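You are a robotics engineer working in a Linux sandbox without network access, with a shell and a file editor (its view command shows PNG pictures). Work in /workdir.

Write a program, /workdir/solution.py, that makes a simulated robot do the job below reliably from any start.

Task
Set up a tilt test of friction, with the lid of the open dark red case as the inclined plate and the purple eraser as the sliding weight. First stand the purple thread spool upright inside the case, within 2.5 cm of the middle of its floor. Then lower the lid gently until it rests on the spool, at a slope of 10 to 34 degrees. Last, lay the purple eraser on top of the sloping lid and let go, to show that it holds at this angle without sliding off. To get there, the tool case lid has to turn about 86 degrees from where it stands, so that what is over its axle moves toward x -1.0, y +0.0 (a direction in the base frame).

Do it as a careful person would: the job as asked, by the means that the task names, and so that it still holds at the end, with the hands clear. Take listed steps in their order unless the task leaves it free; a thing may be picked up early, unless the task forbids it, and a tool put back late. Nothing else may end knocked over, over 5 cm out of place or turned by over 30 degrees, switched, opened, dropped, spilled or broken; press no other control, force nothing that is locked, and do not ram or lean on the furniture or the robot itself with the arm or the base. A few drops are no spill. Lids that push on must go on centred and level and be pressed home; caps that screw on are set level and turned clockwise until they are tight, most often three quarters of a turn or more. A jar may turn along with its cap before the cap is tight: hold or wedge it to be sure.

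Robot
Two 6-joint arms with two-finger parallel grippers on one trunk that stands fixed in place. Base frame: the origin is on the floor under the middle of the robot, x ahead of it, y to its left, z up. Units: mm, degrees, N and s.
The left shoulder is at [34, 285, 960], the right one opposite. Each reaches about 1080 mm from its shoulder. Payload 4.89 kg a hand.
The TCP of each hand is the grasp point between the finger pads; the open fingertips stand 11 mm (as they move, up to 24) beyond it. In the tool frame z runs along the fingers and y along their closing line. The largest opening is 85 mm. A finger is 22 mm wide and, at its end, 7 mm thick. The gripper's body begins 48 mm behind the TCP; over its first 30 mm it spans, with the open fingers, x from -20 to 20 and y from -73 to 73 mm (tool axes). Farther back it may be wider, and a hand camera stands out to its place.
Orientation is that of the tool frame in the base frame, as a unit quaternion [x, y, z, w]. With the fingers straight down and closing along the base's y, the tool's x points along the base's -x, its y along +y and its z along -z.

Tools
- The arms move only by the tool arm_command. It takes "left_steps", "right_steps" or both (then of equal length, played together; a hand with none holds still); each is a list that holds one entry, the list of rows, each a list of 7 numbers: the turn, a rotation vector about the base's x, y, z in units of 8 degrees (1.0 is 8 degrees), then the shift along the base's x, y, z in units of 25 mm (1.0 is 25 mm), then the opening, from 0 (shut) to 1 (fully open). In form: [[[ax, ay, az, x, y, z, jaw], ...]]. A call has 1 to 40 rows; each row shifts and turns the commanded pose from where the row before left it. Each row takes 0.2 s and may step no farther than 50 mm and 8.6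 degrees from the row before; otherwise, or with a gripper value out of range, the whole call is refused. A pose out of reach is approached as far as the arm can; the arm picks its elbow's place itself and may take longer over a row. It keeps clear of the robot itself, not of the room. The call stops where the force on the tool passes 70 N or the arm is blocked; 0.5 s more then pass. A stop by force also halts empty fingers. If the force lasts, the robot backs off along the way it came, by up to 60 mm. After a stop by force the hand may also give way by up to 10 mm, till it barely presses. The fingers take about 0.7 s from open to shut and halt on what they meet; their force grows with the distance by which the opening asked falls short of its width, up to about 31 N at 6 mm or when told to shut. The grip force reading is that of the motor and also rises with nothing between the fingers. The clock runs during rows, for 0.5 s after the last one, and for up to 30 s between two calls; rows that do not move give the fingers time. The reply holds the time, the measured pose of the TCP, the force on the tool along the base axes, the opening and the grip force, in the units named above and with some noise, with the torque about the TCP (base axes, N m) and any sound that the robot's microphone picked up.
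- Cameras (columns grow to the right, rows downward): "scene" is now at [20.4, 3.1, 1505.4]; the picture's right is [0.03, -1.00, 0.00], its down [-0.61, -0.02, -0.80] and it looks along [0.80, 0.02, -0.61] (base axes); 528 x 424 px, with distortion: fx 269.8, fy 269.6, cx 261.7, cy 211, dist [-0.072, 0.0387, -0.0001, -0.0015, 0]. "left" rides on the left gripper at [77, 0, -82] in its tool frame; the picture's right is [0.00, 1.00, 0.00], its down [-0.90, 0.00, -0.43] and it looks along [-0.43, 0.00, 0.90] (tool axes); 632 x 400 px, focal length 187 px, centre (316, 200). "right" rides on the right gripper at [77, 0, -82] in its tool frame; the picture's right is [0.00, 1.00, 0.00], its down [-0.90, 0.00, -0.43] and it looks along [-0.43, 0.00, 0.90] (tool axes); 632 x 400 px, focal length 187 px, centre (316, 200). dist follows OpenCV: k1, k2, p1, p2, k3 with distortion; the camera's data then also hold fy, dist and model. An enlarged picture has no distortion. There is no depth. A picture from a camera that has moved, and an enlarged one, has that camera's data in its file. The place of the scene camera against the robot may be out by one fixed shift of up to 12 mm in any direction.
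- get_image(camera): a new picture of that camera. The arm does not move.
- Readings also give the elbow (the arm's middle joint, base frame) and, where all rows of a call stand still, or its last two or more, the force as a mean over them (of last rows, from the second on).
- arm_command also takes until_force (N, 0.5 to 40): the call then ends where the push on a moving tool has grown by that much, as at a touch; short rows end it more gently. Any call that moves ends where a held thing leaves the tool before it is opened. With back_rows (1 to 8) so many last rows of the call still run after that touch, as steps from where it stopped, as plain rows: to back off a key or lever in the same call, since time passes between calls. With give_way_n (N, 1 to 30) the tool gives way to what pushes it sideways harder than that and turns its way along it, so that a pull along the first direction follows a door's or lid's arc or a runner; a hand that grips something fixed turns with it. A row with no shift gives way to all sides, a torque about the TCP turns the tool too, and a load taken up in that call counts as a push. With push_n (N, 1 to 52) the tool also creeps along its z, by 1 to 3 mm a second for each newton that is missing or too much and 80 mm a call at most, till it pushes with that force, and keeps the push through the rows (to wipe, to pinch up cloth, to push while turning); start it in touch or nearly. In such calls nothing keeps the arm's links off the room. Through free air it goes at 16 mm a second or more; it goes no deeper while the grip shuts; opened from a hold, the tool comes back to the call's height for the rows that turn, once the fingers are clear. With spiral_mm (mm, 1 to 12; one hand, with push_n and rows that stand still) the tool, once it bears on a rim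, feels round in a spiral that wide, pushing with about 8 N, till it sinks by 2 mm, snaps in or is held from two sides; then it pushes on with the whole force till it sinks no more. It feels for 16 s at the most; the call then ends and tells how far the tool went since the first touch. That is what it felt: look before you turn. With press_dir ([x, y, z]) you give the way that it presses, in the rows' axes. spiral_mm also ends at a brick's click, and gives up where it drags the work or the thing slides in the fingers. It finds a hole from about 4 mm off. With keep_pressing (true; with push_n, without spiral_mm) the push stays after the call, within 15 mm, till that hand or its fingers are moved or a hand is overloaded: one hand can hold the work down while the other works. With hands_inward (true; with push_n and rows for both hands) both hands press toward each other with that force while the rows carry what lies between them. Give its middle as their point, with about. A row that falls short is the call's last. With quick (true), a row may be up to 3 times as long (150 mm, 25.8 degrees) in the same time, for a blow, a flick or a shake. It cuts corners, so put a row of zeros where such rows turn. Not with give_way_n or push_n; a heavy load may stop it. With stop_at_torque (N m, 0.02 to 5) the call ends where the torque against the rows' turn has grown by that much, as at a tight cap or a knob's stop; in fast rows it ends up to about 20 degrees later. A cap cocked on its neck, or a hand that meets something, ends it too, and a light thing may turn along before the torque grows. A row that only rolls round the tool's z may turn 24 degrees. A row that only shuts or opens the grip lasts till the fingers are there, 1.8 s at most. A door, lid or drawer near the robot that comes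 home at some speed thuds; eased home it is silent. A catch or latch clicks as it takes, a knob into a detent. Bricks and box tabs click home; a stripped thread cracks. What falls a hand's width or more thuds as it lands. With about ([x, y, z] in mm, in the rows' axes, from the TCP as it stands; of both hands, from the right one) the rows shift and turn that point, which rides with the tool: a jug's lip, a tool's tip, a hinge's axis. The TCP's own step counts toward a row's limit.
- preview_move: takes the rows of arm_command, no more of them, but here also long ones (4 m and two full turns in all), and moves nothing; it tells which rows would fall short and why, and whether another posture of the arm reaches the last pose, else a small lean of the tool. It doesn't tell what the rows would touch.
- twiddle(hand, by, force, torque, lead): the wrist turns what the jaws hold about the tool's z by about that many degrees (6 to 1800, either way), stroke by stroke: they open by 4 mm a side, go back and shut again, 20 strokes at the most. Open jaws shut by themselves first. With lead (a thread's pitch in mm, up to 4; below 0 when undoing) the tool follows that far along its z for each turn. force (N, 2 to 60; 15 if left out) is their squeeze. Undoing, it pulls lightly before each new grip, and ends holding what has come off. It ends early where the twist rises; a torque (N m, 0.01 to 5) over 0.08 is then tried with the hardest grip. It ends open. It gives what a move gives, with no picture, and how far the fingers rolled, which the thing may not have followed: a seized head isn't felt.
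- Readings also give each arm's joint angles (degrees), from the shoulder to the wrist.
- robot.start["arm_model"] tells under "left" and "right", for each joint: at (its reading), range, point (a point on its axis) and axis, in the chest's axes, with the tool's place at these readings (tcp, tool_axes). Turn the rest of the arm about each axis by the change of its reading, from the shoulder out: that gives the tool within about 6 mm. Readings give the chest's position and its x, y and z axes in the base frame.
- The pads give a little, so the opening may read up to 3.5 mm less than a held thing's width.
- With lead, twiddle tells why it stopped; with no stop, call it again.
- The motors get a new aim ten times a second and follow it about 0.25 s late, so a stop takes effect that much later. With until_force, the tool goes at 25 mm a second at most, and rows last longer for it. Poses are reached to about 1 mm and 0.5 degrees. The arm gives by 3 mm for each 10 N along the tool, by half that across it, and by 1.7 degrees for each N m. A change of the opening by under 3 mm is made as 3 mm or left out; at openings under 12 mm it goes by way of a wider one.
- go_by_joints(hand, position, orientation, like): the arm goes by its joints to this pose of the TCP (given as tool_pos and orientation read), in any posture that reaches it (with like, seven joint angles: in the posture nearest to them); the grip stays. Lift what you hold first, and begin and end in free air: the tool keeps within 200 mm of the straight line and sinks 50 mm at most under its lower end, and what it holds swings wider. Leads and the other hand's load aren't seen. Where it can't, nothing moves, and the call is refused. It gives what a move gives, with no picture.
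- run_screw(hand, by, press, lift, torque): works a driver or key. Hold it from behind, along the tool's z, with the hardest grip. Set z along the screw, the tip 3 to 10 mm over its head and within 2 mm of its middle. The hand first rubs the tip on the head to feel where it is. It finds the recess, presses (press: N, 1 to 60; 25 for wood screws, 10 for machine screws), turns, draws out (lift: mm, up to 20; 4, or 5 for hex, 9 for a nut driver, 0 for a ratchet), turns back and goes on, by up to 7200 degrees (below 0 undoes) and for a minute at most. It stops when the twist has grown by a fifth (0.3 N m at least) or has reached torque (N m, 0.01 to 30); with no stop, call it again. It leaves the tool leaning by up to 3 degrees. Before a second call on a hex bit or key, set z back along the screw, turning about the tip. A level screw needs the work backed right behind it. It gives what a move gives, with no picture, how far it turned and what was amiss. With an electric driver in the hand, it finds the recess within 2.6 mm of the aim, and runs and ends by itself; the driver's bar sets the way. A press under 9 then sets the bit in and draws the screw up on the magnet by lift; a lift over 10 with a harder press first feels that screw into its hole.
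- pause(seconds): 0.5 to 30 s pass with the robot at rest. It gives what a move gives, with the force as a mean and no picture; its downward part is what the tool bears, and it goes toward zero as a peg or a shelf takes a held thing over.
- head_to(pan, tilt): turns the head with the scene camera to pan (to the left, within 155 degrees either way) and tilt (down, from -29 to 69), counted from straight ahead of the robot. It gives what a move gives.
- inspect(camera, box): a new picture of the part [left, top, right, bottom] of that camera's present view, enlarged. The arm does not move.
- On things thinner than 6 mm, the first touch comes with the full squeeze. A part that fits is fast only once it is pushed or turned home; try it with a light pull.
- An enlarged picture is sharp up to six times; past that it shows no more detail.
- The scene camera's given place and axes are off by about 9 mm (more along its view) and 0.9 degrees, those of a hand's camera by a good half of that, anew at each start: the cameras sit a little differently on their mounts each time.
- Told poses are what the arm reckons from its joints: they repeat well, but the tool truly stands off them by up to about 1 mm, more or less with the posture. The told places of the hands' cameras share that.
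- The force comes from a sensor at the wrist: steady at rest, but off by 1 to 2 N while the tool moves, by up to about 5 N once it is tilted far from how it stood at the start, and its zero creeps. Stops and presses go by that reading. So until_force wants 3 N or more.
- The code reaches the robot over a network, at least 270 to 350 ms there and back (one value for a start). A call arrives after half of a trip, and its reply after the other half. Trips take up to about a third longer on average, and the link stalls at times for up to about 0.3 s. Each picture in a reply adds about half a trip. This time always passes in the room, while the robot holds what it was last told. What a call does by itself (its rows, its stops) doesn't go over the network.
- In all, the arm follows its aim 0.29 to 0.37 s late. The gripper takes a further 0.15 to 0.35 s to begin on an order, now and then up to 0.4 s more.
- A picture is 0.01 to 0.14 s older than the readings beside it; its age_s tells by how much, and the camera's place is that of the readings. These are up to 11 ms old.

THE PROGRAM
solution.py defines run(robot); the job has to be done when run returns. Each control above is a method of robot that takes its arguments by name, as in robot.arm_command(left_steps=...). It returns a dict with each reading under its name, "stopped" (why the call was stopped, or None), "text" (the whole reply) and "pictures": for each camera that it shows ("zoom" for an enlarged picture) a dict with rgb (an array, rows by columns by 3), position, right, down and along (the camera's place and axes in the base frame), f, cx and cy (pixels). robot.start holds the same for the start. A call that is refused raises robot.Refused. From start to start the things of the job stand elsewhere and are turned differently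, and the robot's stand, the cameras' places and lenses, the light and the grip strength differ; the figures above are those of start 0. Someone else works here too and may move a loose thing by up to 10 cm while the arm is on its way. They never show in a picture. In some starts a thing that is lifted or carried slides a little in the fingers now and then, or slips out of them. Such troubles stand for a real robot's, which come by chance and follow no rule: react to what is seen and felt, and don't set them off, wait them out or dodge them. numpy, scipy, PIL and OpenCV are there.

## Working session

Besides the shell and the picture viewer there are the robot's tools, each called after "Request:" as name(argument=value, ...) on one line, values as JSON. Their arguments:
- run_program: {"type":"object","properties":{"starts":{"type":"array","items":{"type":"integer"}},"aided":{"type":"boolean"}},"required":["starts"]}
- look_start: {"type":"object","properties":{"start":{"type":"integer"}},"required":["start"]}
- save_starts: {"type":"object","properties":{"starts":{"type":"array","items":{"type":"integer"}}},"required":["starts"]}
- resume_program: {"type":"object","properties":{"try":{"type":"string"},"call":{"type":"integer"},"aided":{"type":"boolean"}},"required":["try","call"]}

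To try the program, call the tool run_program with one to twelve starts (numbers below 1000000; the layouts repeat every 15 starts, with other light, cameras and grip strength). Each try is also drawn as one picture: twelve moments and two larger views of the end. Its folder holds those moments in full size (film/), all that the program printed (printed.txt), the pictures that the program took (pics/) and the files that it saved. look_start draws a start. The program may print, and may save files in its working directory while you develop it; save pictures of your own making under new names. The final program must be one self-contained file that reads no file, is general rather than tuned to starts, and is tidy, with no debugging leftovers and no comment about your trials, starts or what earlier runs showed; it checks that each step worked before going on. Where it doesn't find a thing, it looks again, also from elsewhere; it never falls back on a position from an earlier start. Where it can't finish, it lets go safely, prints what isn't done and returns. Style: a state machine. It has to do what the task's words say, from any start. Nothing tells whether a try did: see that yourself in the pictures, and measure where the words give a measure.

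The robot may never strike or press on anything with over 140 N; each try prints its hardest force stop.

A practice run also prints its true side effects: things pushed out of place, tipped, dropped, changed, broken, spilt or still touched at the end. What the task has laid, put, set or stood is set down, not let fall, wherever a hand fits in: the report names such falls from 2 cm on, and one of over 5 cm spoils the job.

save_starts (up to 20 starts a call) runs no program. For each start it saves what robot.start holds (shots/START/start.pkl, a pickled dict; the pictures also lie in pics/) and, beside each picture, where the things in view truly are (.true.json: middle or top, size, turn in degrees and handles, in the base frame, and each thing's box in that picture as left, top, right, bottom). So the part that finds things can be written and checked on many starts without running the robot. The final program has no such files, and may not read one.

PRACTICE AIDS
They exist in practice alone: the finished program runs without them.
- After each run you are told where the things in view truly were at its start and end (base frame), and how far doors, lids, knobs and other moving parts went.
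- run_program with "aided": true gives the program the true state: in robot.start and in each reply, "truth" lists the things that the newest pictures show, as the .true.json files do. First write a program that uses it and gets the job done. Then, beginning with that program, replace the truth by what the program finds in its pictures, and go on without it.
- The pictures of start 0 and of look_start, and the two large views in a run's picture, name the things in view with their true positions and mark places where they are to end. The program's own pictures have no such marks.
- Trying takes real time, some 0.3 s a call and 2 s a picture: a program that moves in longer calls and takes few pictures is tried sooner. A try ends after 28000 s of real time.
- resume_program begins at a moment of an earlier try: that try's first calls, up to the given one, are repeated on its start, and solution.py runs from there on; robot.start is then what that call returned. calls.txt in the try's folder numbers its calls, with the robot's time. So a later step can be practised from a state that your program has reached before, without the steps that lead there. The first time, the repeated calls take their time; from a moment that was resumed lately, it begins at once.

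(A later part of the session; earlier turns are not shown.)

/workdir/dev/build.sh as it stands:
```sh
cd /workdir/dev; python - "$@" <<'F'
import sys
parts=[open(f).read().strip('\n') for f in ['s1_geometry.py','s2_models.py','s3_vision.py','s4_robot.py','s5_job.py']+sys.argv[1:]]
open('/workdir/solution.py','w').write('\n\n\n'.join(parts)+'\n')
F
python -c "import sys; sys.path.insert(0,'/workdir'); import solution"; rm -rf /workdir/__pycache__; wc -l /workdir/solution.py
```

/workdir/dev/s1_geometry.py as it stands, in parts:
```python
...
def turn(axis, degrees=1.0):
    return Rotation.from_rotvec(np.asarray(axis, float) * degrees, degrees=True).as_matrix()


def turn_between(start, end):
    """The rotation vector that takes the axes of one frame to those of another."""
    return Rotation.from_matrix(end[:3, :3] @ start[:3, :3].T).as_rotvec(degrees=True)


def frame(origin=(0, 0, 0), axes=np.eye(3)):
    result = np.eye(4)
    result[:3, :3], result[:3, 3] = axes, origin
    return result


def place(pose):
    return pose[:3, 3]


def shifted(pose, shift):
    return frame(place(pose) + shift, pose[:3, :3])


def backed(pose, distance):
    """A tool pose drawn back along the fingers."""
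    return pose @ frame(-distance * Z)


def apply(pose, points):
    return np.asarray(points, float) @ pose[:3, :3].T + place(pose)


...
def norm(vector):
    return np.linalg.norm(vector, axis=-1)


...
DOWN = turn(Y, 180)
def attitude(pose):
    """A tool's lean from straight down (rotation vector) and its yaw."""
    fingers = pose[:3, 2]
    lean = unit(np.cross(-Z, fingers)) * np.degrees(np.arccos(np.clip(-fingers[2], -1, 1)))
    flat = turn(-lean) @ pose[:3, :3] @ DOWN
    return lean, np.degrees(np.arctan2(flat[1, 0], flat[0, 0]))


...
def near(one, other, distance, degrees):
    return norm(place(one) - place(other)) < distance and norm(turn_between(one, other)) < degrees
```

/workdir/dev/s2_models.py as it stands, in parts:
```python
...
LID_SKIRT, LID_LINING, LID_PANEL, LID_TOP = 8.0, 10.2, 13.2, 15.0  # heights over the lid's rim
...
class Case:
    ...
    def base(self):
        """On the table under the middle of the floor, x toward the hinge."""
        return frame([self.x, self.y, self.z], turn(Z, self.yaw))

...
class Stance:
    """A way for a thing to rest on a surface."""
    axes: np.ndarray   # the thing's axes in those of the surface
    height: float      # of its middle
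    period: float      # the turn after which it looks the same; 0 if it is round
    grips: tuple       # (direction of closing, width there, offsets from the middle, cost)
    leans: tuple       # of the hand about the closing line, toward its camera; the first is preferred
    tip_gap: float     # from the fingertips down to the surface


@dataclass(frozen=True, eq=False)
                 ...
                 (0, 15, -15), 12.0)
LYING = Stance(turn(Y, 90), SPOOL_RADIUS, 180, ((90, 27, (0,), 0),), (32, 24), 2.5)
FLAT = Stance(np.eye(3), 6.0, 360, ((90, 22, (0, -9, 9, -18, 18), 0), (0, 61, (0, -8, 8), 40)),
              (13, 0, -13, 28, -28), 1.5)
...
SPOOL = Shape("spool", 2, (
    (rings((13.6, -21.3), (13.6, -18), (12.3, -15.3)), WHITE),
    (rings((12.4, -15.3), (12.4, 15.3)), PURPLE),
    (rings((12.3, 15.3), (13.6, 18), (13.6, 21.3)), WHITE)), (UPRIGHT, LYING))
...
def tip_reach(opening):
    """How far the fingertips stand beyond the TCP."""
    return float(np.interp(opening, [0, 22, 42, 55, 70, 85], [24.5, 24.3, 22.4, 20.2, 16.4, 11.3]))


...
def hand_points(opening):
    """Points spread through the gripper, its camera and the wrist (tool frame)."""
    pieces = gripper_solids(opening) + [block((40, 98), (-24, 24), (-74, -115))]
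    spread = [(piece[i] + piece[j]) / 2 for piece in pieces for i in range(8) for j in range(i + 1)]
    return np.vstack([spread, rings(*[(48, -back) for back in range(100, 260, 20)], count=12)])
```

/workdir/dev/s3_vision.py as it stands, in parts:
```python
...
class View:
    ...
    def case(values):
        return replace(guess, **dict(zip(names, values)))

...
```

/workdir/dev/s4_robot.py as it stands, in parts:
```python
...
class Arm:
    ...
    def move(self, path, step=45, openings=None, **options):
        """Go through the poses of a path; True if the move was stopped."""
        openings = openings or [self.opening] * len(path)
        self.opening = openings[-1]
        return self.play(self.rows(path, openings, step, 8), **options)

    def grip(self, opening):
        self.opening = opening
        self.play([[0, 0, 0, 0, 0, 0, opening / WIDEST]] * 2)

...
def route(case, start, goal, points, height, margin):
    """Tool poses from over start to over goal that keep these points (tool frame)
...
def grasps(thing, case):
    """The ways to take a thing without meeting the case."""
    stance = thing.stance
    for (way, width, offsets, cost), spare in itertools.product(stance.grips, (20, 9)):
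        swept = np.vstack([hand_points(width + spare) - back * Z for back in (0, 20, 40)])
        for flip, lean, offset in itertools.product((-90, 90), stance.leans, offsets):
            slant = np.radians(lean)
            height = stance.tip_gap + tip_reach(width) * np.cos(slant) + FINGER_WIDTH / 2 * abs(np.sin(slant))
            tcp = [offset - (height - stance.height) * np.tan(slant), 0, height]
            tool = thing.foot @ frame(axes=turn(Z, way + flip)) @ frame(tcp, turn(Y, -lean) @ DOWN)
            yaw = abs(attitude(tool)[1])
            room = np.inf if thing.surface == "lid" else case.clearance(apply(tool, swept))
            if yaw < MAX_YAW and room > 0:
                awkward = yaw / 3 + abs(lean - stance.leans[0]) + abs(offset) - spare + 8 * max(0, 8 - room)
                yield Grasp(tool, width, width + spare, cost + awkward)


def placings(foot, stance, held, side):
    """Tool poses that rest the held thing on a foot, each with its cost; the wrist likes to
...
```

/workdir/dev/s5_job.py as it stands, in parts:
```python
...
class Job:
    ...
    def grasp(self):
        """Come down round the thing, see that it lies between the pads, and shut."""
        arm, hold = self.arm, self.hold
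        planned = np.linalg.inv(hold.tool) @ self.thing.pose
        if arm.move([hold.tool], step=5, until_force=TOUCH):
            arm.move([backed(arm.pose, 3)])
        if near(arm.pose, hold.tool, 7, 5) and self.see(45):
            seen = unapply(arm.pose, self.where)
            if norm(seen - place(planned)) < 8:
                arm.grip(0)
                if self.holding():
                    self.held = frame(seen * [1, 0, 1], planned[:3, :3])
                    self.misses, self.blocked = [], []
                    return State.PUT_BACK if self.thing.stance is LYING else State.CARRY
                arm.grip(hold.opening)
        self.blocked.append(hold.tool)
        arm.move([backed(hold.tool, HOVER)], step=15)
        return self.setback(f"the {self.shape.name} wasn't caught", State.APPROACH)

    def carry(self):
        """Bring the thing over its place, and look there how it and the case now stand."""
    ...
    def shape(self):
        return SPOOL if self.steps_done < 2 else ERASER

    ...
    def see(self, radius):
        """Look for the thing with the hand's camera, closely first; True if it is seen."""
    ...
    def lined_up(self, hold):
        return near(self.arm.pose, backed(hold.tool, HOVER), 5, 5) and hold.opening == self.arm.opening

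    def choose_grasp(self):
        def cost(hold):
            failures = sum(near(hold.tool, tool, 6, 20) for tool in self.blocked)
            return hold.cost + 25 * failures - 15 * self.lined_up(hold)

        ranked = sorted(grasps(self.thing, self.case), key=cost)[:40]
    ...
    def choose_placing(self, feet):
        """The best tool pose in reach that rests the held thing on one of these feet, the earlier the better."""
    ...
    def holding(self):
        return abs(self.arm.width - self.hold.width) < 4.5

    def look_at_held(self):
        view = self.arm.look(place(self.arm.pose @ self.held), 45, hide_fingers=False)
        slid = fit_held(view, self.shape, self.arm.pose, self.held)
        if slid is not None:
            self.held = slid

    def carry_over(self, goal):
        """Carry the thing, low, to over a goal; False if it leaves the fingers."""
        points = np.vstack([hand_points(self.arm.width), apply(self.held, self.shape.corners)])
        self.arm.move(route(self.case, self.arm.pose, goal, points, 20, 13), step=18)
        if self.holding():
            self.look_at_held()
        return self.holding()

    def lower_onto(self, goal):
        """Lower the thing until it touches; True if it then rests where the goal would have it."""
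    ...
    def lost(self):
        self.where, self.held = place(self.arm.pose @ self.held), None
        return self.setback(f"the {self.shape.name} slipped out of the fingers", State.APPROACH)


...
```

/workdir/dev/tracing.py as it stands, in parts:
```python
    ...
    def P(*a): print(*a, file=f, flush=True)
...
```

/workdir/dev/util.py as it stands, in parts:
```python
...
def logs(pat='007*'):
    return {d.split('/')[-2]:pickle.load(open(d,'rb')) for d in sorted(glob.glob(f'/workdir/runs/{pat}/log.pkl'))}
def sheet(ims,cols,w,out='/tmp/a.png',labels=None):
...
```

View /workdir/runs/010_start33/film.png

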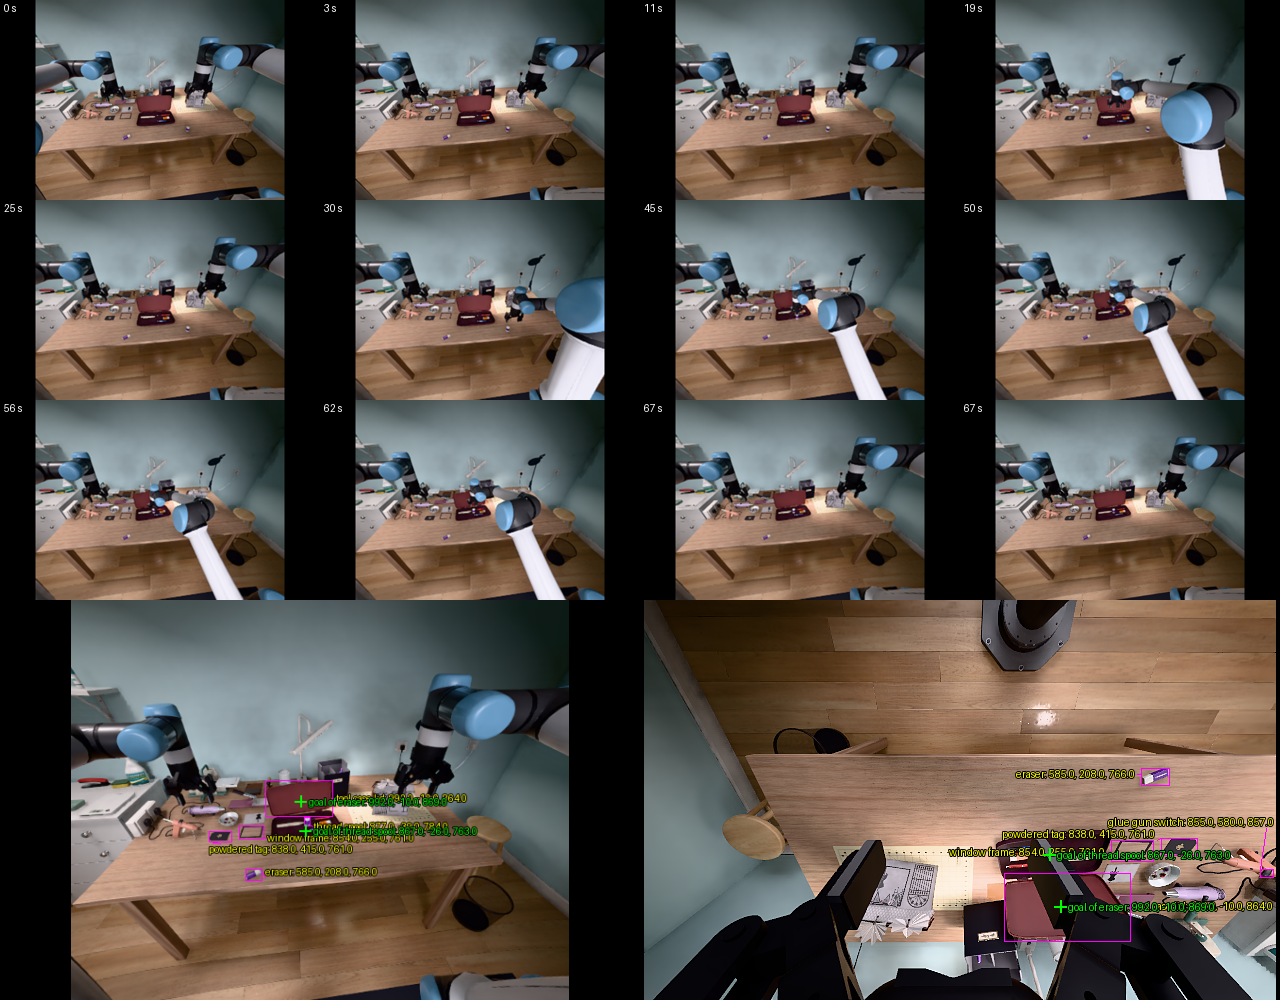

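```bash
cd /workdir/runs && f(){ grep -v "pic " $1/out.txt | sed 's/array//g; s/np.float64//' | cut -c1-150 | grep -B$2 -A$3 "!!"; }; f 010_start0 6 0; echo; f 010_start34 6 3; echo; f 010_start31 6 3
```

```text
    find_things ([(([ 649.3, -307.1,  782.1]), 'table', 0, 0, 0.87)], ([650.0, -307.0, 781.0], -127.0, 0, None))
GRASP
      right 12 t 37.1 [649.7, -306.5, 797.4] F [-0.1, -0.5, 0.2] w 48.0  
    find_things ([], ([682.0, -234.0, 781.0], -128.0, 0, None))
    find_things ([], ([682.0, -234.0, 781.0], -128.0, 0, None))
      right 4 t 40.0 [649.3, -307.2, 856.1] F [0.3, -0.2, 0.2] w 48.5  
  !! the spool wasn't caught

      right 5 t 30.6 [622.0, -254.2, 856.2] F [-0.3, 0.6, 0.5] w 48.1  
    find_things ([(([ 621.4, -253.9,  782.2]), 'table', 0, 0, 0.86)], ([622.0, -254.0, 781.0], -179.0, 0, None))
GRASP
      right 12 t 34.9 [622.6, -254.2, 796.9] F [-0.4, 0.3, 0.6] w 48.1  
    find_things ([(([ 590.4, -177.3,  782.2]), 'table', 0, 0, 0.88)], ([590.0, -177.0, 781.0], 179.0, 0, None))
      right 4 t 37.2 [620.6, -254.2, 856.2] F [-0.2, 0.4, 0.1] w 48.5  
  !! the spool wasn't caught
APPROACH
      right 8 t 39.8 [535.5, -177.0, 897.6] F [-0.1, -0.1, 0.6] w 85.1  
    find_things ([(([ 589.3, -177.4,  782.2]), 'table', 0, 0, 0.89)], ([590.0, -177.0, 781.0], 179.0, 0, None))

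GRASP
      left 13 t 111.7 [645.6, 263.6, 787.4] F [-0.6, -0.2, 0.8] w 42.4  
    find_things ([(([646.7, 260. , 765.5]), 'table', 0, 115, 0.94)], ([646.0, 260.0, 766.0], 115.0, 0, None))
      left 2 t 114.2 [645.6, 263.7, 787.5] F [-0.5, -0.2, 0.9] w 22.0  
CARRY
      left 27 t 116.7 [665.3, 226.7, 845.4] F [-0.3, 0.3, -0.3] w 0.0 stopped in row 7 (left hand): the held thing left the tool; the commanded pose i
  !! the eraser slipped out of the fingers
APPROACH
      left 12 t 120.1 [611.1, 224.0, 938.2] F [0.6, -0.2, 0.3] w 85.2  
    find_things ([(([665.2, 236.5, 765.5]), 'table', 0, 120, 0.95)], ([663.0, 237.0, 766.0], 120.0, 0, None))
--
      left 13 t 124.7 [656.1, 253.3, 845.2] F [-0.6, -0.4, 0.8] w 42.4  
    find_things ([(([665. , 236.2, 765.5]), 'table', 0, 120, 0.93)], ([663.0, 237.0, 766.0], 120.0, 0, None))
GRASP
      left 12 t 128.9 [662.1, 239.7, 787.5] F [-0.5, -0.4, 0.8] w 42.4  
    find_things ([(([602.3, 254.8, 765.5]), 'table', 0, 117, 0.83)], ([602.0, 253.0, 766.0], 117.0, 0, None))
      left 4 t 131.3 [655.7, 252.1, 845.4] F [-0.7, -0.2, -0.3] w 42.4  
  !! the eraser wasn't caught
APPROACH
      left 13 t 134.8 [547.6, 254.7, 880.6] F [0.8, -0.1, 0.6] w 85.2  
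    find_things ([(([602.9, 253.3, 765.5]), 'table', 0, 118, 0.95)], ([602.0, 253.0, 766.0], 117.0, 0, None))
```

```bash
cd /workdir/dev && python - <<'E'
s=open('s5_job.py').read()
a=s.index('        """Carry the thing, low, to over'); b=s.index("        if self.holding():\n            self.look_at_held()")
s=s[:a]+'''        """Carry the thing to over a goal, just so high that it would clear everything even if it
        slid to the fingertips. False if it leaves the fingers."""
        corners = apply(self.held, self.shape.corners)
        hanging = corners + max(0.0, tip_reach(self.arm.width) - corners[:, 2].min()) * Z
        points = np.vstack([hand_points(self.arm.width), corners, hanging])
        self.arm.move(route(self.case, self.arm.pose, goal, points, 9, 7), step=18)
'''+s[b:]
open('s5_job.py','w').write(s)
E
cat > meddleA.py <<'E'
def meddle(job, P, T):
    rng = np.random.default_rng(int(job.robot.start['left_tool_pos'][0]*10)); done = set(); carry = job.carry
    def m():
        if job.shape.name in done: return carry()
        done.add(job.shape.name); arm = job.arm; P('  !! MEDDLE', SCEN)
        if job.shape is SPOOL:
            p = place(arm.pose).copy(); yaw = rng.uniform(-90, 90); lean = 48
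            if 'B' in SCEN:
                p = apply(job.case.base, [rng.uniform(-30, -10), rng.uniform(-40, 20), 44]); yaw = rng.uniform(-110, -70)
                arm.move([shifted(arm.pose, 70*Z), frame(p+60*Z, turn(Z, yaw)@DOWN)], step=20)
            g = frame(p+2*Z, turn(Z, yaw)@turn(Y, lean)@DOWN)
            arm.move([shifted(arm.pose, 15*Z), shifted(g, 25*Z), g], step=15); arm.grip(45); arm.move([backed(g, 70)])
        else:
            if 'C' in SCEN:
                k = rng.integers(3); gap = rng.uniform(1, 6); P('  !! side', k, gap)
                foot = job.case.base @ [frame([-87-11-gap, 70, 0], turn(Z, -90)), frame([0, 176+11+gap, 0], turn(Z, -5)), frame([-87-31-gap, 50, 0])][k]
                out = job.case.base[:3,:3] @ [-X, Y, -X][k]
                g = min((t for c, t in placings(foot, FLAT, job.held, 1) if abs(t[:3,1]@foot[:3,0]) < .1), key=lambda t: abs(attitude(t)[1]))
                g = shifted(g, 45*out); job.carry_over(g); job.lower_onto(g); arm.grip(40); arm.move([backed(g, 70)]); arm.grip(0)
                half = 31 if k == 2 else 11
                q = frame(place(foot)+(45+half+25)*out+26*Z, turn(np.cross(Z, out), 25)@turn(Z, 0 if k == 1 else 90)@DOWN)
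                arm.move([shifted(q, 70*Z), q], step=20); arm.move([shifted(q, -52*out)], step=4); arm.move([q, shifted(q, 80*Z)], step=20)
                job.held = np.linalg.inv(arm.pose) @ foot
            else:
                g = job.choose_placing([job.case.lid @ frame([rng.uniform(-85, 0), rng.uniform(120, 178), LID_PANEL])]); job.carry_over(g); arm.move([shifted(arm.pose, 10*Z)]); arm.grip(45)
        return job.lost()
    job.carry = m
E
echo "SCEN='AC'" > scen.py; bash build.sh tracing.py meddleA.py scen.py
cat > show.sh <<'E'
grep -v "pic \|preview" /workdir/runs/$1/out.txt | sed 's/array//g; s/np.float64//g; s/the force on the tool changed.*/touch/; s/  */ /g' | cut -c1-150
E
```

```text
1226 /workdir/solution.py
```

Request:
run_program(starts=[33,30,32,37], aided=true)

```text
start 33: the program ran to its end; ended at 458 s after 270 calls; force stops 0; side effects: thread spool tipped; picture: runs/011_start33/film.png
truly, at the start (base frame, mm): thread spool middle [603.0, -320.0, 781.0], turned -98.0 degrees; tool case top [778.0, -51.0, 763.0], turned -90.0 degrees; tool case lid middle [904.0, -51.0, 864.0], turned to 108.0 degrees (shut 0.0, open 108.0); eraser middle [585.0, 208.0, 766.0], turned -63.0 degrees; window frame middle [854.0, 255.0, 761.0], turned -93.0 degrees; bone folder middle [808.0, 26.0, 766.0], turned -92.0 degrees
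truly, at the end (base frame, mm): thread spool middle [589.0, -320.0, 774.0], turned -48.0 degrees; tool case top [778.0, -51.0, 763.0], turned -90.0 degrees; tool case lid middle [904.0, -51.0, 864.0], turned to 108.0 degrees (shut 0.0, open 108.0); eraser middle [585.0, 208.0, 766.0], turned -63.0 degrees; powdered tag middle [838.0, 415.0, 761.0], turned -4.0 degrees; glue gun switch middle [855.0, 580.0, 857.0], turned to -12.0 degrees (shut -12.0, open 12.0); window frame middle [854.0, 255.0, 761.0], turned -93.0 degrees
truly, parts that move: tool case lid turns from 0 (shut) to 108 (open) degrees: 108 at the start, 108 to 108 on the way, 108 at the end; glue gun switch turns from -12 (shut) to 12 (open) degrees: -12 at the start, -12 to -12 on the way, -12 at the end; album cover turns from 0 (shut) to 255 (open) degrees: 24.8 at the start, 24.8 to 24.8 on the way, 24.8 at the end; striped album page turns from 0 (shut) to 255 (open) degrees: 9.2 at the start, 9.2 to 9.2 on the way, 9.2 at the end; flowered album page turns from 0 (shut) to 255 (open) degrees: 9.6 at the start, 9.6 to 9.6 on the way, 9.6 at the end; dotted album page turns from 0 (shut) to 255 (open) degrees: 2.8 at the start, 2.8 to 2.8 on the way, 2.8 at the end
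Not done: stand the spool in the case; lower the lid onto the spool; lay the eraser on the lid.

start 30: the program ran to its end; ended at 287 s after 126 calls; force stops 0; side effects: thread spool tipped; picture: runs/011_start30/film.png
truly, at the start (base frame, mm): thread spool middle [650.0, -307.0, 781.0], turned -127.0 degrees; tool case top [828.0, -51.0, 763.0], turned -90.0 degrees; tool case lid middle [954.0, -51.0, 864.0], turned to 108.0 degrees (shut 0.0, open 108.0); eraser middle [642.0, 216.0, 766.0], turned 123.0 degrees; pen middle [785.0, -132.0, 768.0], turned -92.0 degrees
truly, at the end (base frame, mm): thread spool middle [653.0, -309.0, 774.0], turned -168.0 degrees; tool case top [828.0, -51.0, 763.0], turned -90.0 degrees; tool case lid middle [954.0, -51.0, 864.0], turned to 108.0 degrees (shut 0.0, open 108.0); eraser middle [642.0, 216.0, 766.0], turned 123.0 degrees
truly, parts that move: tool case lid turns from 0 (shut) to 108 (open) degrees: 108 at the start, 108 to 108 on the way, 108 at the end; album cover turns from 0 (shut) to 255 (open) degrees: 24.8 at the start, 24.8 to 24.8 on the way, 24.8 at the end; striped album page turns from 0 (shut) to 255 (open) degrees: 9.2 at the start, 9.2 to 9.2 on the way, 9.2 at the end; flowered album page turns from 0 (shut) to 255 (open) degrees: 9.6 at the start, 9.6 to 9.6 on the way, 9.6 at the end; dotted album page turns from 0 (shut) to 255 (open) degrees: 2.8 at the start, 2.8 to 2.8 on the way, 2.8 at the end
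Not done: stand the spool in the case; lower the lid onto the spool; lay the eraser on the lid.

start 32: the program ran to its end; ended at 481 s after 261 calls; force stops 0; side effects: thread spool tipped; picture: runs/011_start32/film.png
truly, at the start (base frame, mm): thread spool middle [646.0, -266.0, 781.0], turned 34.0 degrees; tool case top [778.0, -1.0, 763.0], turned -90.0 degrees; tool case lid middle [904.0, -1.0, 864.0], turned to 108.0 degrees (shut 0.0, open 108.0); eraser middle [731.0, 287.0, 766.0], turned -11.0 degrees
truly, at the end (base frame, mm): thread spool middle [630.0, -263.0, 774.0], turned -25.0 degrees; tool case top [778.0, -1.0, 763.0], turned -90.0 degrees; tool case lid middle [904.0, -1.0, 864.0], turned to 108.0 degrees (shut 0.0, open 108.0); eraser middle [731.0, 287.0, 766.0], turned -11.0 degrees
truly, parts that move: tool case lid turns from 0 (shut) to 108 (open) degrees: 108 at the start, 108 to 108 on the way, 108 at the end; glue gun switch turns from -12 (shut) to 12 (open) degrees: -12 at the start, -12 to -12 on the way, -12 at the end; glue gun trigger turns from 0 (shut) to 20 (open) degrees: -0 at the start, -0 to -0 on the way, -0 at the end; album cover turns from 0 (shut) to 255 (open) degrees: 24.8 at the start, 24.8 to 24.8 on the way, 24.8 at the end; striped album page turns from 0 (shut) to 255 (open) degrees: 9.2 at the start, 9.2 to 9.2 on the way, 9.2 at the end; flowered album page turns from 0 (shut) to 255 (open) degrees: 9.6 at the start, 9.6 to 9.6 on the way, 9.6 at the end; dotted album page turns from 0 (shut) to 255 (open) degrees: 2.8 at the start, 2.8 to 2.8 on the way, 2.8 at the end
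Not done: stand the spool in the case; lower the lid onto the spool; lay the eraser on the lid.

start 37: the program ran to its end; ended at 385 s after 256 calls; force stops 0; side effects: thread spool tipped; picture: runs/011_start37/film.png
truly, at the start (base frame, mm): thread spool middle [671.0, -242.0, 781.0], turned 49.0 degrees; tool case top [728.0, -1.0, 763.0], turned -90.0 degrees; tool case lid middle [854.0, -1.0, 864.0], turned to 108.0 degrees (shut 0.0, open 108.0); eraser middle [570.0, 300.0, 766.0], turned 106.0 degrees; bone folder middle [758.0, 76.0, 766.0], turned -92.0 degrees; tool case middle [730.0, 0.0, 773.0], turned -90.0 degrees
truly, at the end (base frame, mm): thread spool middle [672.0, -238.0, 774.0], turned 111.0 degrees; tool case top [728.0, -1.0, 763.0], turned -90.0 degrees; tool case lid middle [854.0, -1.0, 864.0], turned to 108.0 degrees (shut 0.0, open 108.0); eraser middle [570.0, 300.0, 766.0], turned 106.0 degrees; large tulle bow middle [894.0, -425.0, 956.0], its own corners [[885.0, -483.0, 947.0], [893.0, -413.0, 978.0], [890.0, -396.0, 924.0], [900.0, -372.0, 932.0]], 33% lying open; window frame middle [804.0, 305.0, 761.0], turned -93.0 degrees; small tulle bow middle [883.0, -515.0, 969.0], its own corners [[877.0, -491.0, 995.0], [878.0, -511.0, 999.0], [874.0, -536.0, 995.0], [879.0, -480.0, 987.0]], 23% lying open
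truly, parts that move: tool case lid turns from 0 (shut) to 108 (open) degrees: 108 at the start, 108 to 108 on the way, 108 at the end; glue gun switch turns from -12 (shut) to 12 (open) degrees: -12 at the start, -12 to -12 on the way, -12 at the end; glue gun trigger turns from 0 (shut) to 20 (open) degrees: -0 at the start, -0 to -0 on the way, -0 at the end; album cover turns from 0 (shut) to 255 (open) degrees: 24.8 at the start, 24.8 to 24.8 on the way, 24.8 at the end; striped album page turns from 0 (shut) to 255 (open) degrees: 9.2 at the start, 9.2 to 9.2 on the way, 9.2 at the end; flowered album page turns from 0 (shut) to 255 (open) degrees: 9.6 at the start, 9.6 to 9.6 on the way, 9.6 at the end; dotted album page turns from 0 (shut) to 255 (open) degrees: 2.8 at the start, 2.8 to 2.8 on the way, 2.8 at the end; large tulle bow knot turns from 0 (shut) to 188 (open) degrees: 0 at the start, 0 to 0 on the way, 0 at the end
Not done: stand the spool in the case; lower the lid onto the spool; lay the eraser on the lid.
```

```bash
cd /workdir/dev; bash show.sh 011_start33 | grep -A30 MEDDLE | tail -25; echo; bash show.sh 011_start30 | grep -A30 MEDDLE | tail -20; python - <<'E'
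from util import *
ims=[];lab=[]
for n,L in logs('011*').items():
    i=[k for k,e in enumerate(L) if e['tag']=='put_back'][0]
    for e in L[i-1:i+3]: ims.append(e['pic']['rgb']); lab.append(n+e['tag'])
sheet(ims,4,320,labels=lab)
E
```

```text
 right 14 t 50.5 [581.3, -296.2, 949.8] F [0.3, -0.2, 0.2] w 84.8 
 find_things ([(([ 600.7, -314.4, 773.4]), 'table', 1, 38, 0.93)], ([602.0, -314.0, 774.0], -53.0, 90, None))
AIM
 right 13 t 55.0 [568.3, -340.4, 838.9] F [0.0, -0.1, 0.2] w 46.7 
 find_things ([(([ 602.7, -313.2, 773.4]), 'table', 1, 37, 0.89)], ([602.0, -314.0, 774.0], -53.0, 90, None))
GRASP
 right 13 t 59.6 [595.9, -318.2, 787.7] F [0.3, -1.5, 0.0] w 46.7 
 find_things ([], ([602.0, -314.0, 774.0], -53.0, 90, None))
 find_things ([(([ 604.3, -311.6, 773.4]), 'table', 1, 37, 0.79)], ([602.0, -314.0, 774.0], -53.0, 90, None))
 right 2 t 63.0 [595.6, -318.4, 788.4] F [-0.1, -0.8, 1.9] w 16.3 
 right 2 t 65.0 [595.6, -318.4, 788.3] F [0.1, -0.4, -0.2] w 47.2 
 right 4 t 66.8 [570.6, -338.6, 838.0] F [1.4, -0.5, -1.0] w 47.2 
 !! the spool wasn't caught
APPROACH
 right 13 t 70.4 [549.9, -311.2, 887.9] F [0.2, -0.2, -1.0] w 85.1 
 find_things ([(([ 600. , -315.7, 773.4]), 'table', 1, 38, 0.93)], ([601.0, -316.0, 774.0], -53.0, 90, None))
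AIM
 right 13 t 75.0 [567.8, -341.2, 839.8] F [1.1, -1.5, -0.6] w 47.2 
 find_things ([(([ 601.7, -314.7, 773.4]), 'table', 1, 37, 0.89)], ([601.0, -316.0, 774.0], -53.0, 90, None))
GRASP
 right 13 t 79.5 [595.2, -319.9, 787.2] F [0.4, -0.6, -0.6] w 47.2 
 find_things ([(([ 603.1, -313.8, 773.4]), 'table', 1, 37, 0.8)], ([601.0, -316.0, 774.0], -53.0, 90, None))
 right 2 t 82.1 [595.1, -319.8, 787.5] F [0.4, -0.2, 0.5] w 16.3 
 right 2 t 84.1 [595.0, -319.8, 787.5] F [0.8, -0.8, -0.3] w 47.2 
 right 5 t 86.1 [568.9, -339.3, 838.1] F [1.4, 0.2, -0.7] w 47.2 

GRASP
 right 12 t 62.5 [651.4, -295.9, 791.5] F [-2.0, -0.5, 0.4] w 46.8 
 find_things ([], ([653.0, -309.0, 774.0], -168.0, 90, None))
 find_things ([], ([653.0, -309.0, 774.0], -168.0, 90, None))
 right 4 t 65.8 [644.5, -265.4, 842.4] F [-1.9, -0.3, -0.6] w 46.8 
 !! the spool wasn't caught
APPROACH
 right 18 t 70.5 [598.4, -306.1, 891.6] F [0.3, 0.3, -0.2] w 85.2 
 find_things ([(([ 652.6, -307.6, 776.7]), 'table', 1, 101, 0.92)], ([653.0, -309.0, 774.0], -168.0, 90, None))
AIM
 right 21 t 76.8 [659.5, -347.3, 841.2] F [1.1, 0.2, 0.6] w 47.1 
 find_things ([(([ 653.7, -313.1, 776.7]), 'table', 1, 103, 0.84)], ([653.0, -309.0, 774.0], -168.0, 90, None))
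AIM
 right 36 t 86.4 [642.6, -275.1, 842.1] F [-1.4, -0.6, 0.4] w 47.1 
 find_things ([(([ 652.9, -305.7, 776.7]), 'table', 1, 103, 0.87)], ([653.0, -309.0, 774.0], -168.0, 90, None))
AIM
 right 36 t 96.3 [662.4, -344.5, 842.3] F [1.4, 0.2, 0.3] w 47.1 
 find_things ([(([ 653.8, -313.1, 776.7]), 'table', 1, 103, 0.85)], ([653.0, -309.0, 774.0], -168.0, 90, None))
AIM
 right 36 t 106.0 [646.6, -271.8, 842.1] F [-2.1, -0.3, 0.4] w 47.1 Traceback (most recent call last):
  File "<stdin>", line 4, in <module>
IndexError: list index out of range
```

View /tmp/a.png

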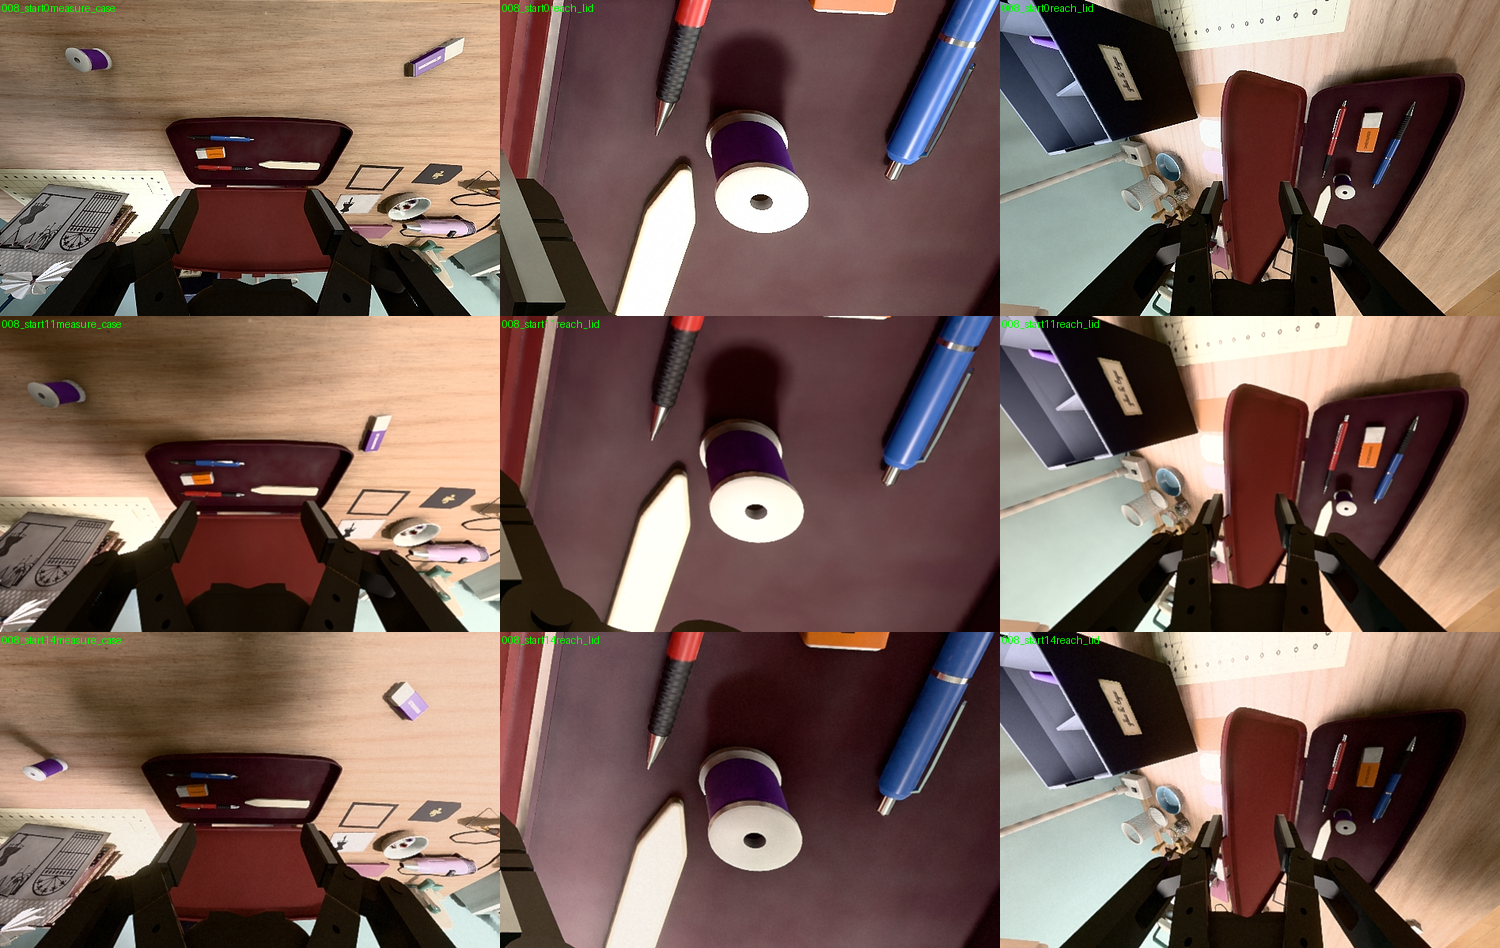

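```bash
cd /workdir/dev && python - <<'E'
s=open('s2_models.py').read()
s=s.replace('''    tip_gap: float     # from the fingertips down to the surface
''','''    tip_gap: float     # from the fingertips down to the surface
    give: float = 4.5  # by how much less than the width the grip may read
''')
s=s.replace("((90, 27, (0,), 0),), (32, 24), 2.5)","((90, 27, (0,), 0),), (-50, 32), 2.0, give=14)")
open('s2_models.py','w').write(s)
s=open('s4_robot.py').read()
s=s.replace("awkward = yaw / 3 + abs(lean - stance.leans[0]) + abs(offset)","awkward = yaw / 3 + 10 * stance.leans.index(lean) + abs(offset)")
open('s4_robot.py','w').write(s)
s=open('s5_job.py').read()
s=s.replace('''        if near(arm.pose, hold.tool, 7, 5) and self.see(45):
            seen''','''        if near(arm.pose, hold.tool, 7, 5):
            self.see(45)
            seen''')
s=s.replace("return abs(self.arm.width - self.hold.width) < 4.5","return -self.thing.stance.give < self.arm.width - self.hold.width < 4.5")
s=s.replace('''            failures = sum(near(hold.tool, tool, 6, 20) for tool in self.blocked)
            return hold.cost + 25 * failures - 15 * self.lined_up(hold)
''','''            failures = sum(near(hold.tool, tool, 12, 20) for tool in self.blocked)
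            change = min(norm(turn_between(self.arm.pose, hold.tool)) / 3, 15) - 10 * self.lined_up(hold)
            return hold.cost + 25 * failures + change
''')
open('s5_job.py','w').write(s)
E
sed -i 's/toward its camera; the first is preferred/toward its camera; best first/' s2_models.py
bash build.sh tracing.py meddleA.py scen.py
```

```text
1229 /workdir/solution.py
```

Request:
run_program(starts=[33,30,32,37], aided=true)

```text
start 33: the program ran to its end; ended at 311 s after 173 calls; force stops 0; side effects: none; picture: runs/012_start33/film.png
truly, at the start (base frame, mm): thread spool middle [603.0, -320.0, 781.0], turned -98.0 degrees; tool case top [778.0, -51.0, 763.0], turned -90.0 degrees; tool case lid middle [904.0, -51.0, 864.0], turned to 108.0 degrees (shut 0.0, open 108.0); eraser middle [585.0, 208.0, 766.0], turned -63.0 degrees; window frame middle [854.0, 255.0, 761.0], turned -93.0 degrees; bone folder middle [808.0, 26.0, 766.0], turned -92.0 degrees
truly, at the end (base frame, mm): thread spool middle [787.0, -65.0, 784.0], turned 126.0 degrees; tool case top [778.0, -51.0, 763.0], turned -90.0 degrees; tool case lid middle [780.0, -51.0, 811.0], turned to 11.7 degrees (shut 0.0, open 108.0); eraser middle [784.0, -48.0, 818.0], turned 90.0 degrees; powdered tag middle [838.0, 415.0, 761.0], turned -4.0 degrees; glue gun switch middle [855.0, 580.0, 857.0], turned to -12.0 degrees (shut -12.0, open 12.0); window frame middle [854.0, 255.0, 761.0], turned -93.0 degrees
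truly, parts that move: tool case lid turns from 0 (shut) to 108 (open) degrees: 108 at the start, 11.7 to 108 on the way, 11.7 at the end; glue gun switch turns from -12 (shut) to 12 (open) degrees: -12 at the start, -12 to -12 on the way, -12 at the end; album cover turns from 0 (shut) to 255 (open) degrees: 24.8 at the start, 24.8 to 24.8 on the way, 24.8 at the end; striped album page turns from 0 (shut) to 255 (open) degrees: 9.2 at the start, 9.2 to 9.2 on the way, 9.2 at the end; flowered album page turns from 0 (shut) to 255 (open) degrees: 9.6 at the start, 9.6 to 9.6 on the way, 9.6 at the end; dotted album page turns from 0 (shut) to 255 (open) degrees: 2.8 at the start, 2.8 to 2.8 on the way, 2.8 at the end; desk lamp head turns from 0 (shut) to 50 (open) degrees: 0 at the start, 0 to 0 on the way, 0 at the end
Done: the eraser holds on the lid at 12 degrees.

start 30: the program ran to its end; ended at 252 s after 127 calls; force stops 0; side effects: none; picture: runs/012_start30/film.png
truly, at the start (base frame, mm): thread spool middle [650.0, -307.0, 781.0], turned -127.0 degrees; tool case top [828.0, -51.0, 763.0], turned -90.0 degrees; tool case lid middle [954.0, -51.0, 864.0], turned to 108.0 degrees (shut 0.0, open 108.0); eraser middle [642.0, 216.0, 766.0], turned 123.0 degrees; pen middle [785.0, -132.0, 768.0], turned -92.0 degrees
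truly, at the end (base frame, mm): thread spool middle [838.0, -62.0, 784.0], turned -136.0 degrees; tool case top [828.0, -51.0, 763.0], turned -90.0 degrees; tool case lid middle [830.0, -51.0, 811.0], turned to 11.9 degrees (shut 0.0, open 108.0); eraser middle [834.0, -50.0, 819.0], turned -180.0 degrees
truly, parts that move: tool case lid turns from 0 (shut) to 108 (open) degrees: 108 at the start, 11.9 to 108 on the way, 11.9 at the end; album cover turns from 0 (shut) to 255 (open) degrees: 24.8 at the start, 24.8 to 24.8 on the way, 24.8 at the end; striped album page turns from 0 (shut) to 255 (open) degrees: 9.2 at the start, 9.2 to 9.2 on the way, 9.2 at the end; flowered album page turns from 0 (shut) to 255 (open) degrees: 9.6 at the start, 9.6 to 9.6 on the way, 9.6 at the end; dotted album page turns from 0 (shut) to 255 (open) degrees: 2.8 at the start, 2.8 to 2.8 on the way, 2.8 at the end; desk lamp head turns from 0 (shut) to 50 (open) degrees: 0 at the start, 0 to 0 on the way, 0 at the end; punch lever turns from 0 (shut) to 32 (open) degrees: -0 at the start, -0 to -0 on the way, -0 at the end
Done: the eraser holds on the lid at 12 degrees.

start 32: the program ran to its end; ended at 239 s after 129 calls; force stops 0; side effects: none; picture: runs/012_start32/film.png
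truly, at the start (base frame, mm): thread spool middle [646.0, -266.0, 781.0], turned 34.0 degrees; tool case top [778.0, -1.0, 763.0], turned -90.0 degrees; tool case lid middle [904.0, -1.0, 864.0], turned to 108.0 degrees (shut 0.0, open 108.0); eraser middle [731.0, 287.0, 766.0], turned -11.0 degrees
truly, at the end (base frame, mm): thread spool middle [787.0, -15.0, 784.0], turned 15.0 degrees; tool case top [778.0, -1.0, 763.0], turned -90.0 degrees; tool case lid middle [780.0, -1.0, 810.0], turned to 11.6 degrees (shut 0.0, open 108.0); eraser middle [783.0, 1.0, 819.0], turned 0.0 degrees
truly, parts that move: tool case lid turns from 0 (shut) to 108 (open) degrees: 108 at the start, 11.6 to 108 on the way, 11.6 at the end; glue gun switch turns from -12 (shut) to 12 (open) degrees: -12 at the start, -12 to -12 on the way, -12 at the end; glue gun trigger turns from 0 (shut) to 20 (open) degrees: -0 at the start, -0 to -0 on the way, -0 at the end; album cover turns from 0 (shut) to 255 (open) degrees: 24.8 at the start, 24.8 to 24.8 on the way, 24.8 at the end; striped album page turns from 0 (shut) to 255 (open) degrees: 9.2 at the start, 9.2 to 9.2 on the way, 9.2 at the end; flowered album page turns from 0 (shut) to 255 (open) degrees: 9.6 at the start, 9.6 to 9.6 on the way, 9.6 at the end; dotted album page turns from 0 (shut) to 255 (open) degrees: 2.8 at the start, 2.8 to 2.8 on the way, 2.8 at the end; desk lamp head turns from 0 (shut) to 50 (open) degrees: 0 at the start, 0 to 0 on the way, 0 at the end
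Done: the eraser holds on the lid at 12 degrees.

start 37: the program ran to its end; ended at 247 s after 135 calls; force stops 0; side effects: thread spool tipped; picture: runs/012_start37/film.png
truly, at the start (base frame, mm): thread spool middle [671.0, -242.0, 781.0], turned 49.0 degrees; tool case top [728.0, -1.0, 763.0], turned -90.0 degrees; tool case lid middle [854.0, -1.0, 864.0], turned to 108.0 degrees (shut 0.0, open 108.0); eraser middle [570.0, 300.0, 766.0], turned 106.0 degrees; bone folder middle [758.0, 76.0, 766.0], turned -92.0 degrees; tool case middle [730.0, 0.0, 773.0], turned -90.0 degrees
truly, at the end (base frame, mm): thread spool middle [739.0, -13.0, 784.0], turned 12.0 degrees; tool case top [728.0, -1.0, 763.0], turned -90.0 degrees; tool case lid middle [731.0, -1.0, 811.0], turned to 12.0 degrees (shut 0.0, open 108.0); eraser middle [735.0, -1.0, 819.0], turned -90.0 degrees; large tulle bow middle [894.0, -425.0, 956.0], its own corners [[885.0, -483.0, 947.0], [893.0, -413.0, 978.0], [890.0, -396.0, 924.0], [900.0, -372.0, 932.0]], 33% lying open; window frame middle [804.0, 305.0, 761.0], turned -93.0 degrees; small tulle bow middle [883.0, -515.0, 969.0], its own corners [[877.0, -491.0, 995.0], [878.0, -511.0, 999.0], [874.0, -536.0, 995.0], [879.0, -480.0, 987.0]], 23% lying open
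truly, parts that move: tool case lid turns from 0 (shut) to 108 (open) degrees: 108 at the start, 11.9 to 108 on the way, 12 at the end; glue gun switch turns from -12 (shut) to 12 (open) degrees: -12 at the start, -12 to -12 on the way, -12 at the end; glue gun trigger turns from 0 (shut) to 20 (open) degrees: -0 at the start, -0 to -0 on the way, -0 at the end; album cover turns from 0 (shut) to 255 (open) degrees: 24.8 at the start, 24.8 to 24.8 on the way, 24.8 at the end; striped album page turns from 0 (shut) to 255 (open) degrees: 9.2 at the start, 9.2 to 9.2 on the way, 9.2 at the end; flowered album page turns from 0 (shut) to 255 (open) degrees: 9.6 at the start, 9.6 to 9.6 on the way, 9.6 at the end; dotted album page turns from 0 (shut) to 255 (open) degrees: 2.8 at the start, 2.8 to 2.8 on the way, 2.8 at the end; large tulle bow knot turns from 0 (shut) to 188 (open) degrees: 0 at the start, 0 to 0 on the way, 0 at the end
Done: the eraser holds on the lid at 12 degrees.
```

```bash
cd /workdir/dev; grep "!!" ../runs/012_*/out.txt | cut -c9-; for s in 33 30 32 37; do bash show.sh 012_start$s | grep -A1 "^CHECK_SPOOL" | tail -1; done; python - <<'E'
from util import *
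ims=[];lab=[]
for n,L in logs('012*').items():
    G=[e for e in L if e['tag']=='grasp' and e['steps']==0]
    for e in (G[0],G[1],[e for e in L if e['tag']=='put_back'][-1],G[-1]): ims.append(e['pic']['rgb']); lab.append(n+e['tag']+' tilt %s'%e['truth']['thread spool']['tilt'])
sheet(ims,4,380,labels=lab)
E
```

```text
012_start30/out.txt:  !! MEDDLE AC
012_start30/out.txt:  !! the spool slipped out of the fingers
012_start30/out.txt:  !! MEDDLE AC
012_start30/out.txt:  !! side 1 4.2080621781617875
012_start30/out.txt:  !! the eraser slipped out of the fingers
012_start32/out.txt:  !! MEDDLE AC
012_start32/out.txt:  !! the spool slipped out of the fingers
012_start32/out.txt:  !! MEDDLE AC
012_start32/out.txt:  !! side 2 2.7884232246858756
012_start32/out.txt:  !! the eraser slipped out of the fingers
012_start33/out.txt:  !! MEDDLE AC
012_start33/out.txt:  !! the spool slipped out of the fingers
012_start33/out.txt:  !! the spool slipped out of the fingers
012_start33/out.txt:  !! MEDDLE AC
012_start33/out.txt:  !! side 0 1.627874220355615
012_start33/out.txt:  !! the eraser slipped out of the fingers
012_start33/out.txt:  !! no proper touch was felt
012_start33/out.txt:  !! the eraser didn't stay where it was laid
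012_start37/out.txt:  !! MEDDLE AC
012_start37/out.txt:  !! the spool slipped out of the fingers
012_start37/out.txt:  !! MEDDLE AC
012_start37/out.txt:  !! side 1 3.4343561307551083
012_start37/out.txt:  !! the eraser slipped out of the fingers
 find_things ([(([786.5, -64. , 785.6]), 'floor', 0, 0, 0.8)], ([788.0, -65.0, 784.0], 126.0, 0, None))
 find_things ([(([838.1, -62.2, 786.4]), 'floor', 0, 0, 0.77)], ([839.0, -62.0, 784.0], -136.0, 0, None))
 find_things ([(([788.5, -15.6, 784.7]), 'floor', 0, 0, 0.85)], ([787.0, -15.0, 784.0], 15.0, 0, None))
 find_things ([(([739.4, -12.4, 786.3]), 'floor', 0, 0, 0.84)], ([740.0, -13.0, 784.0], 12.0, 180, None))
```

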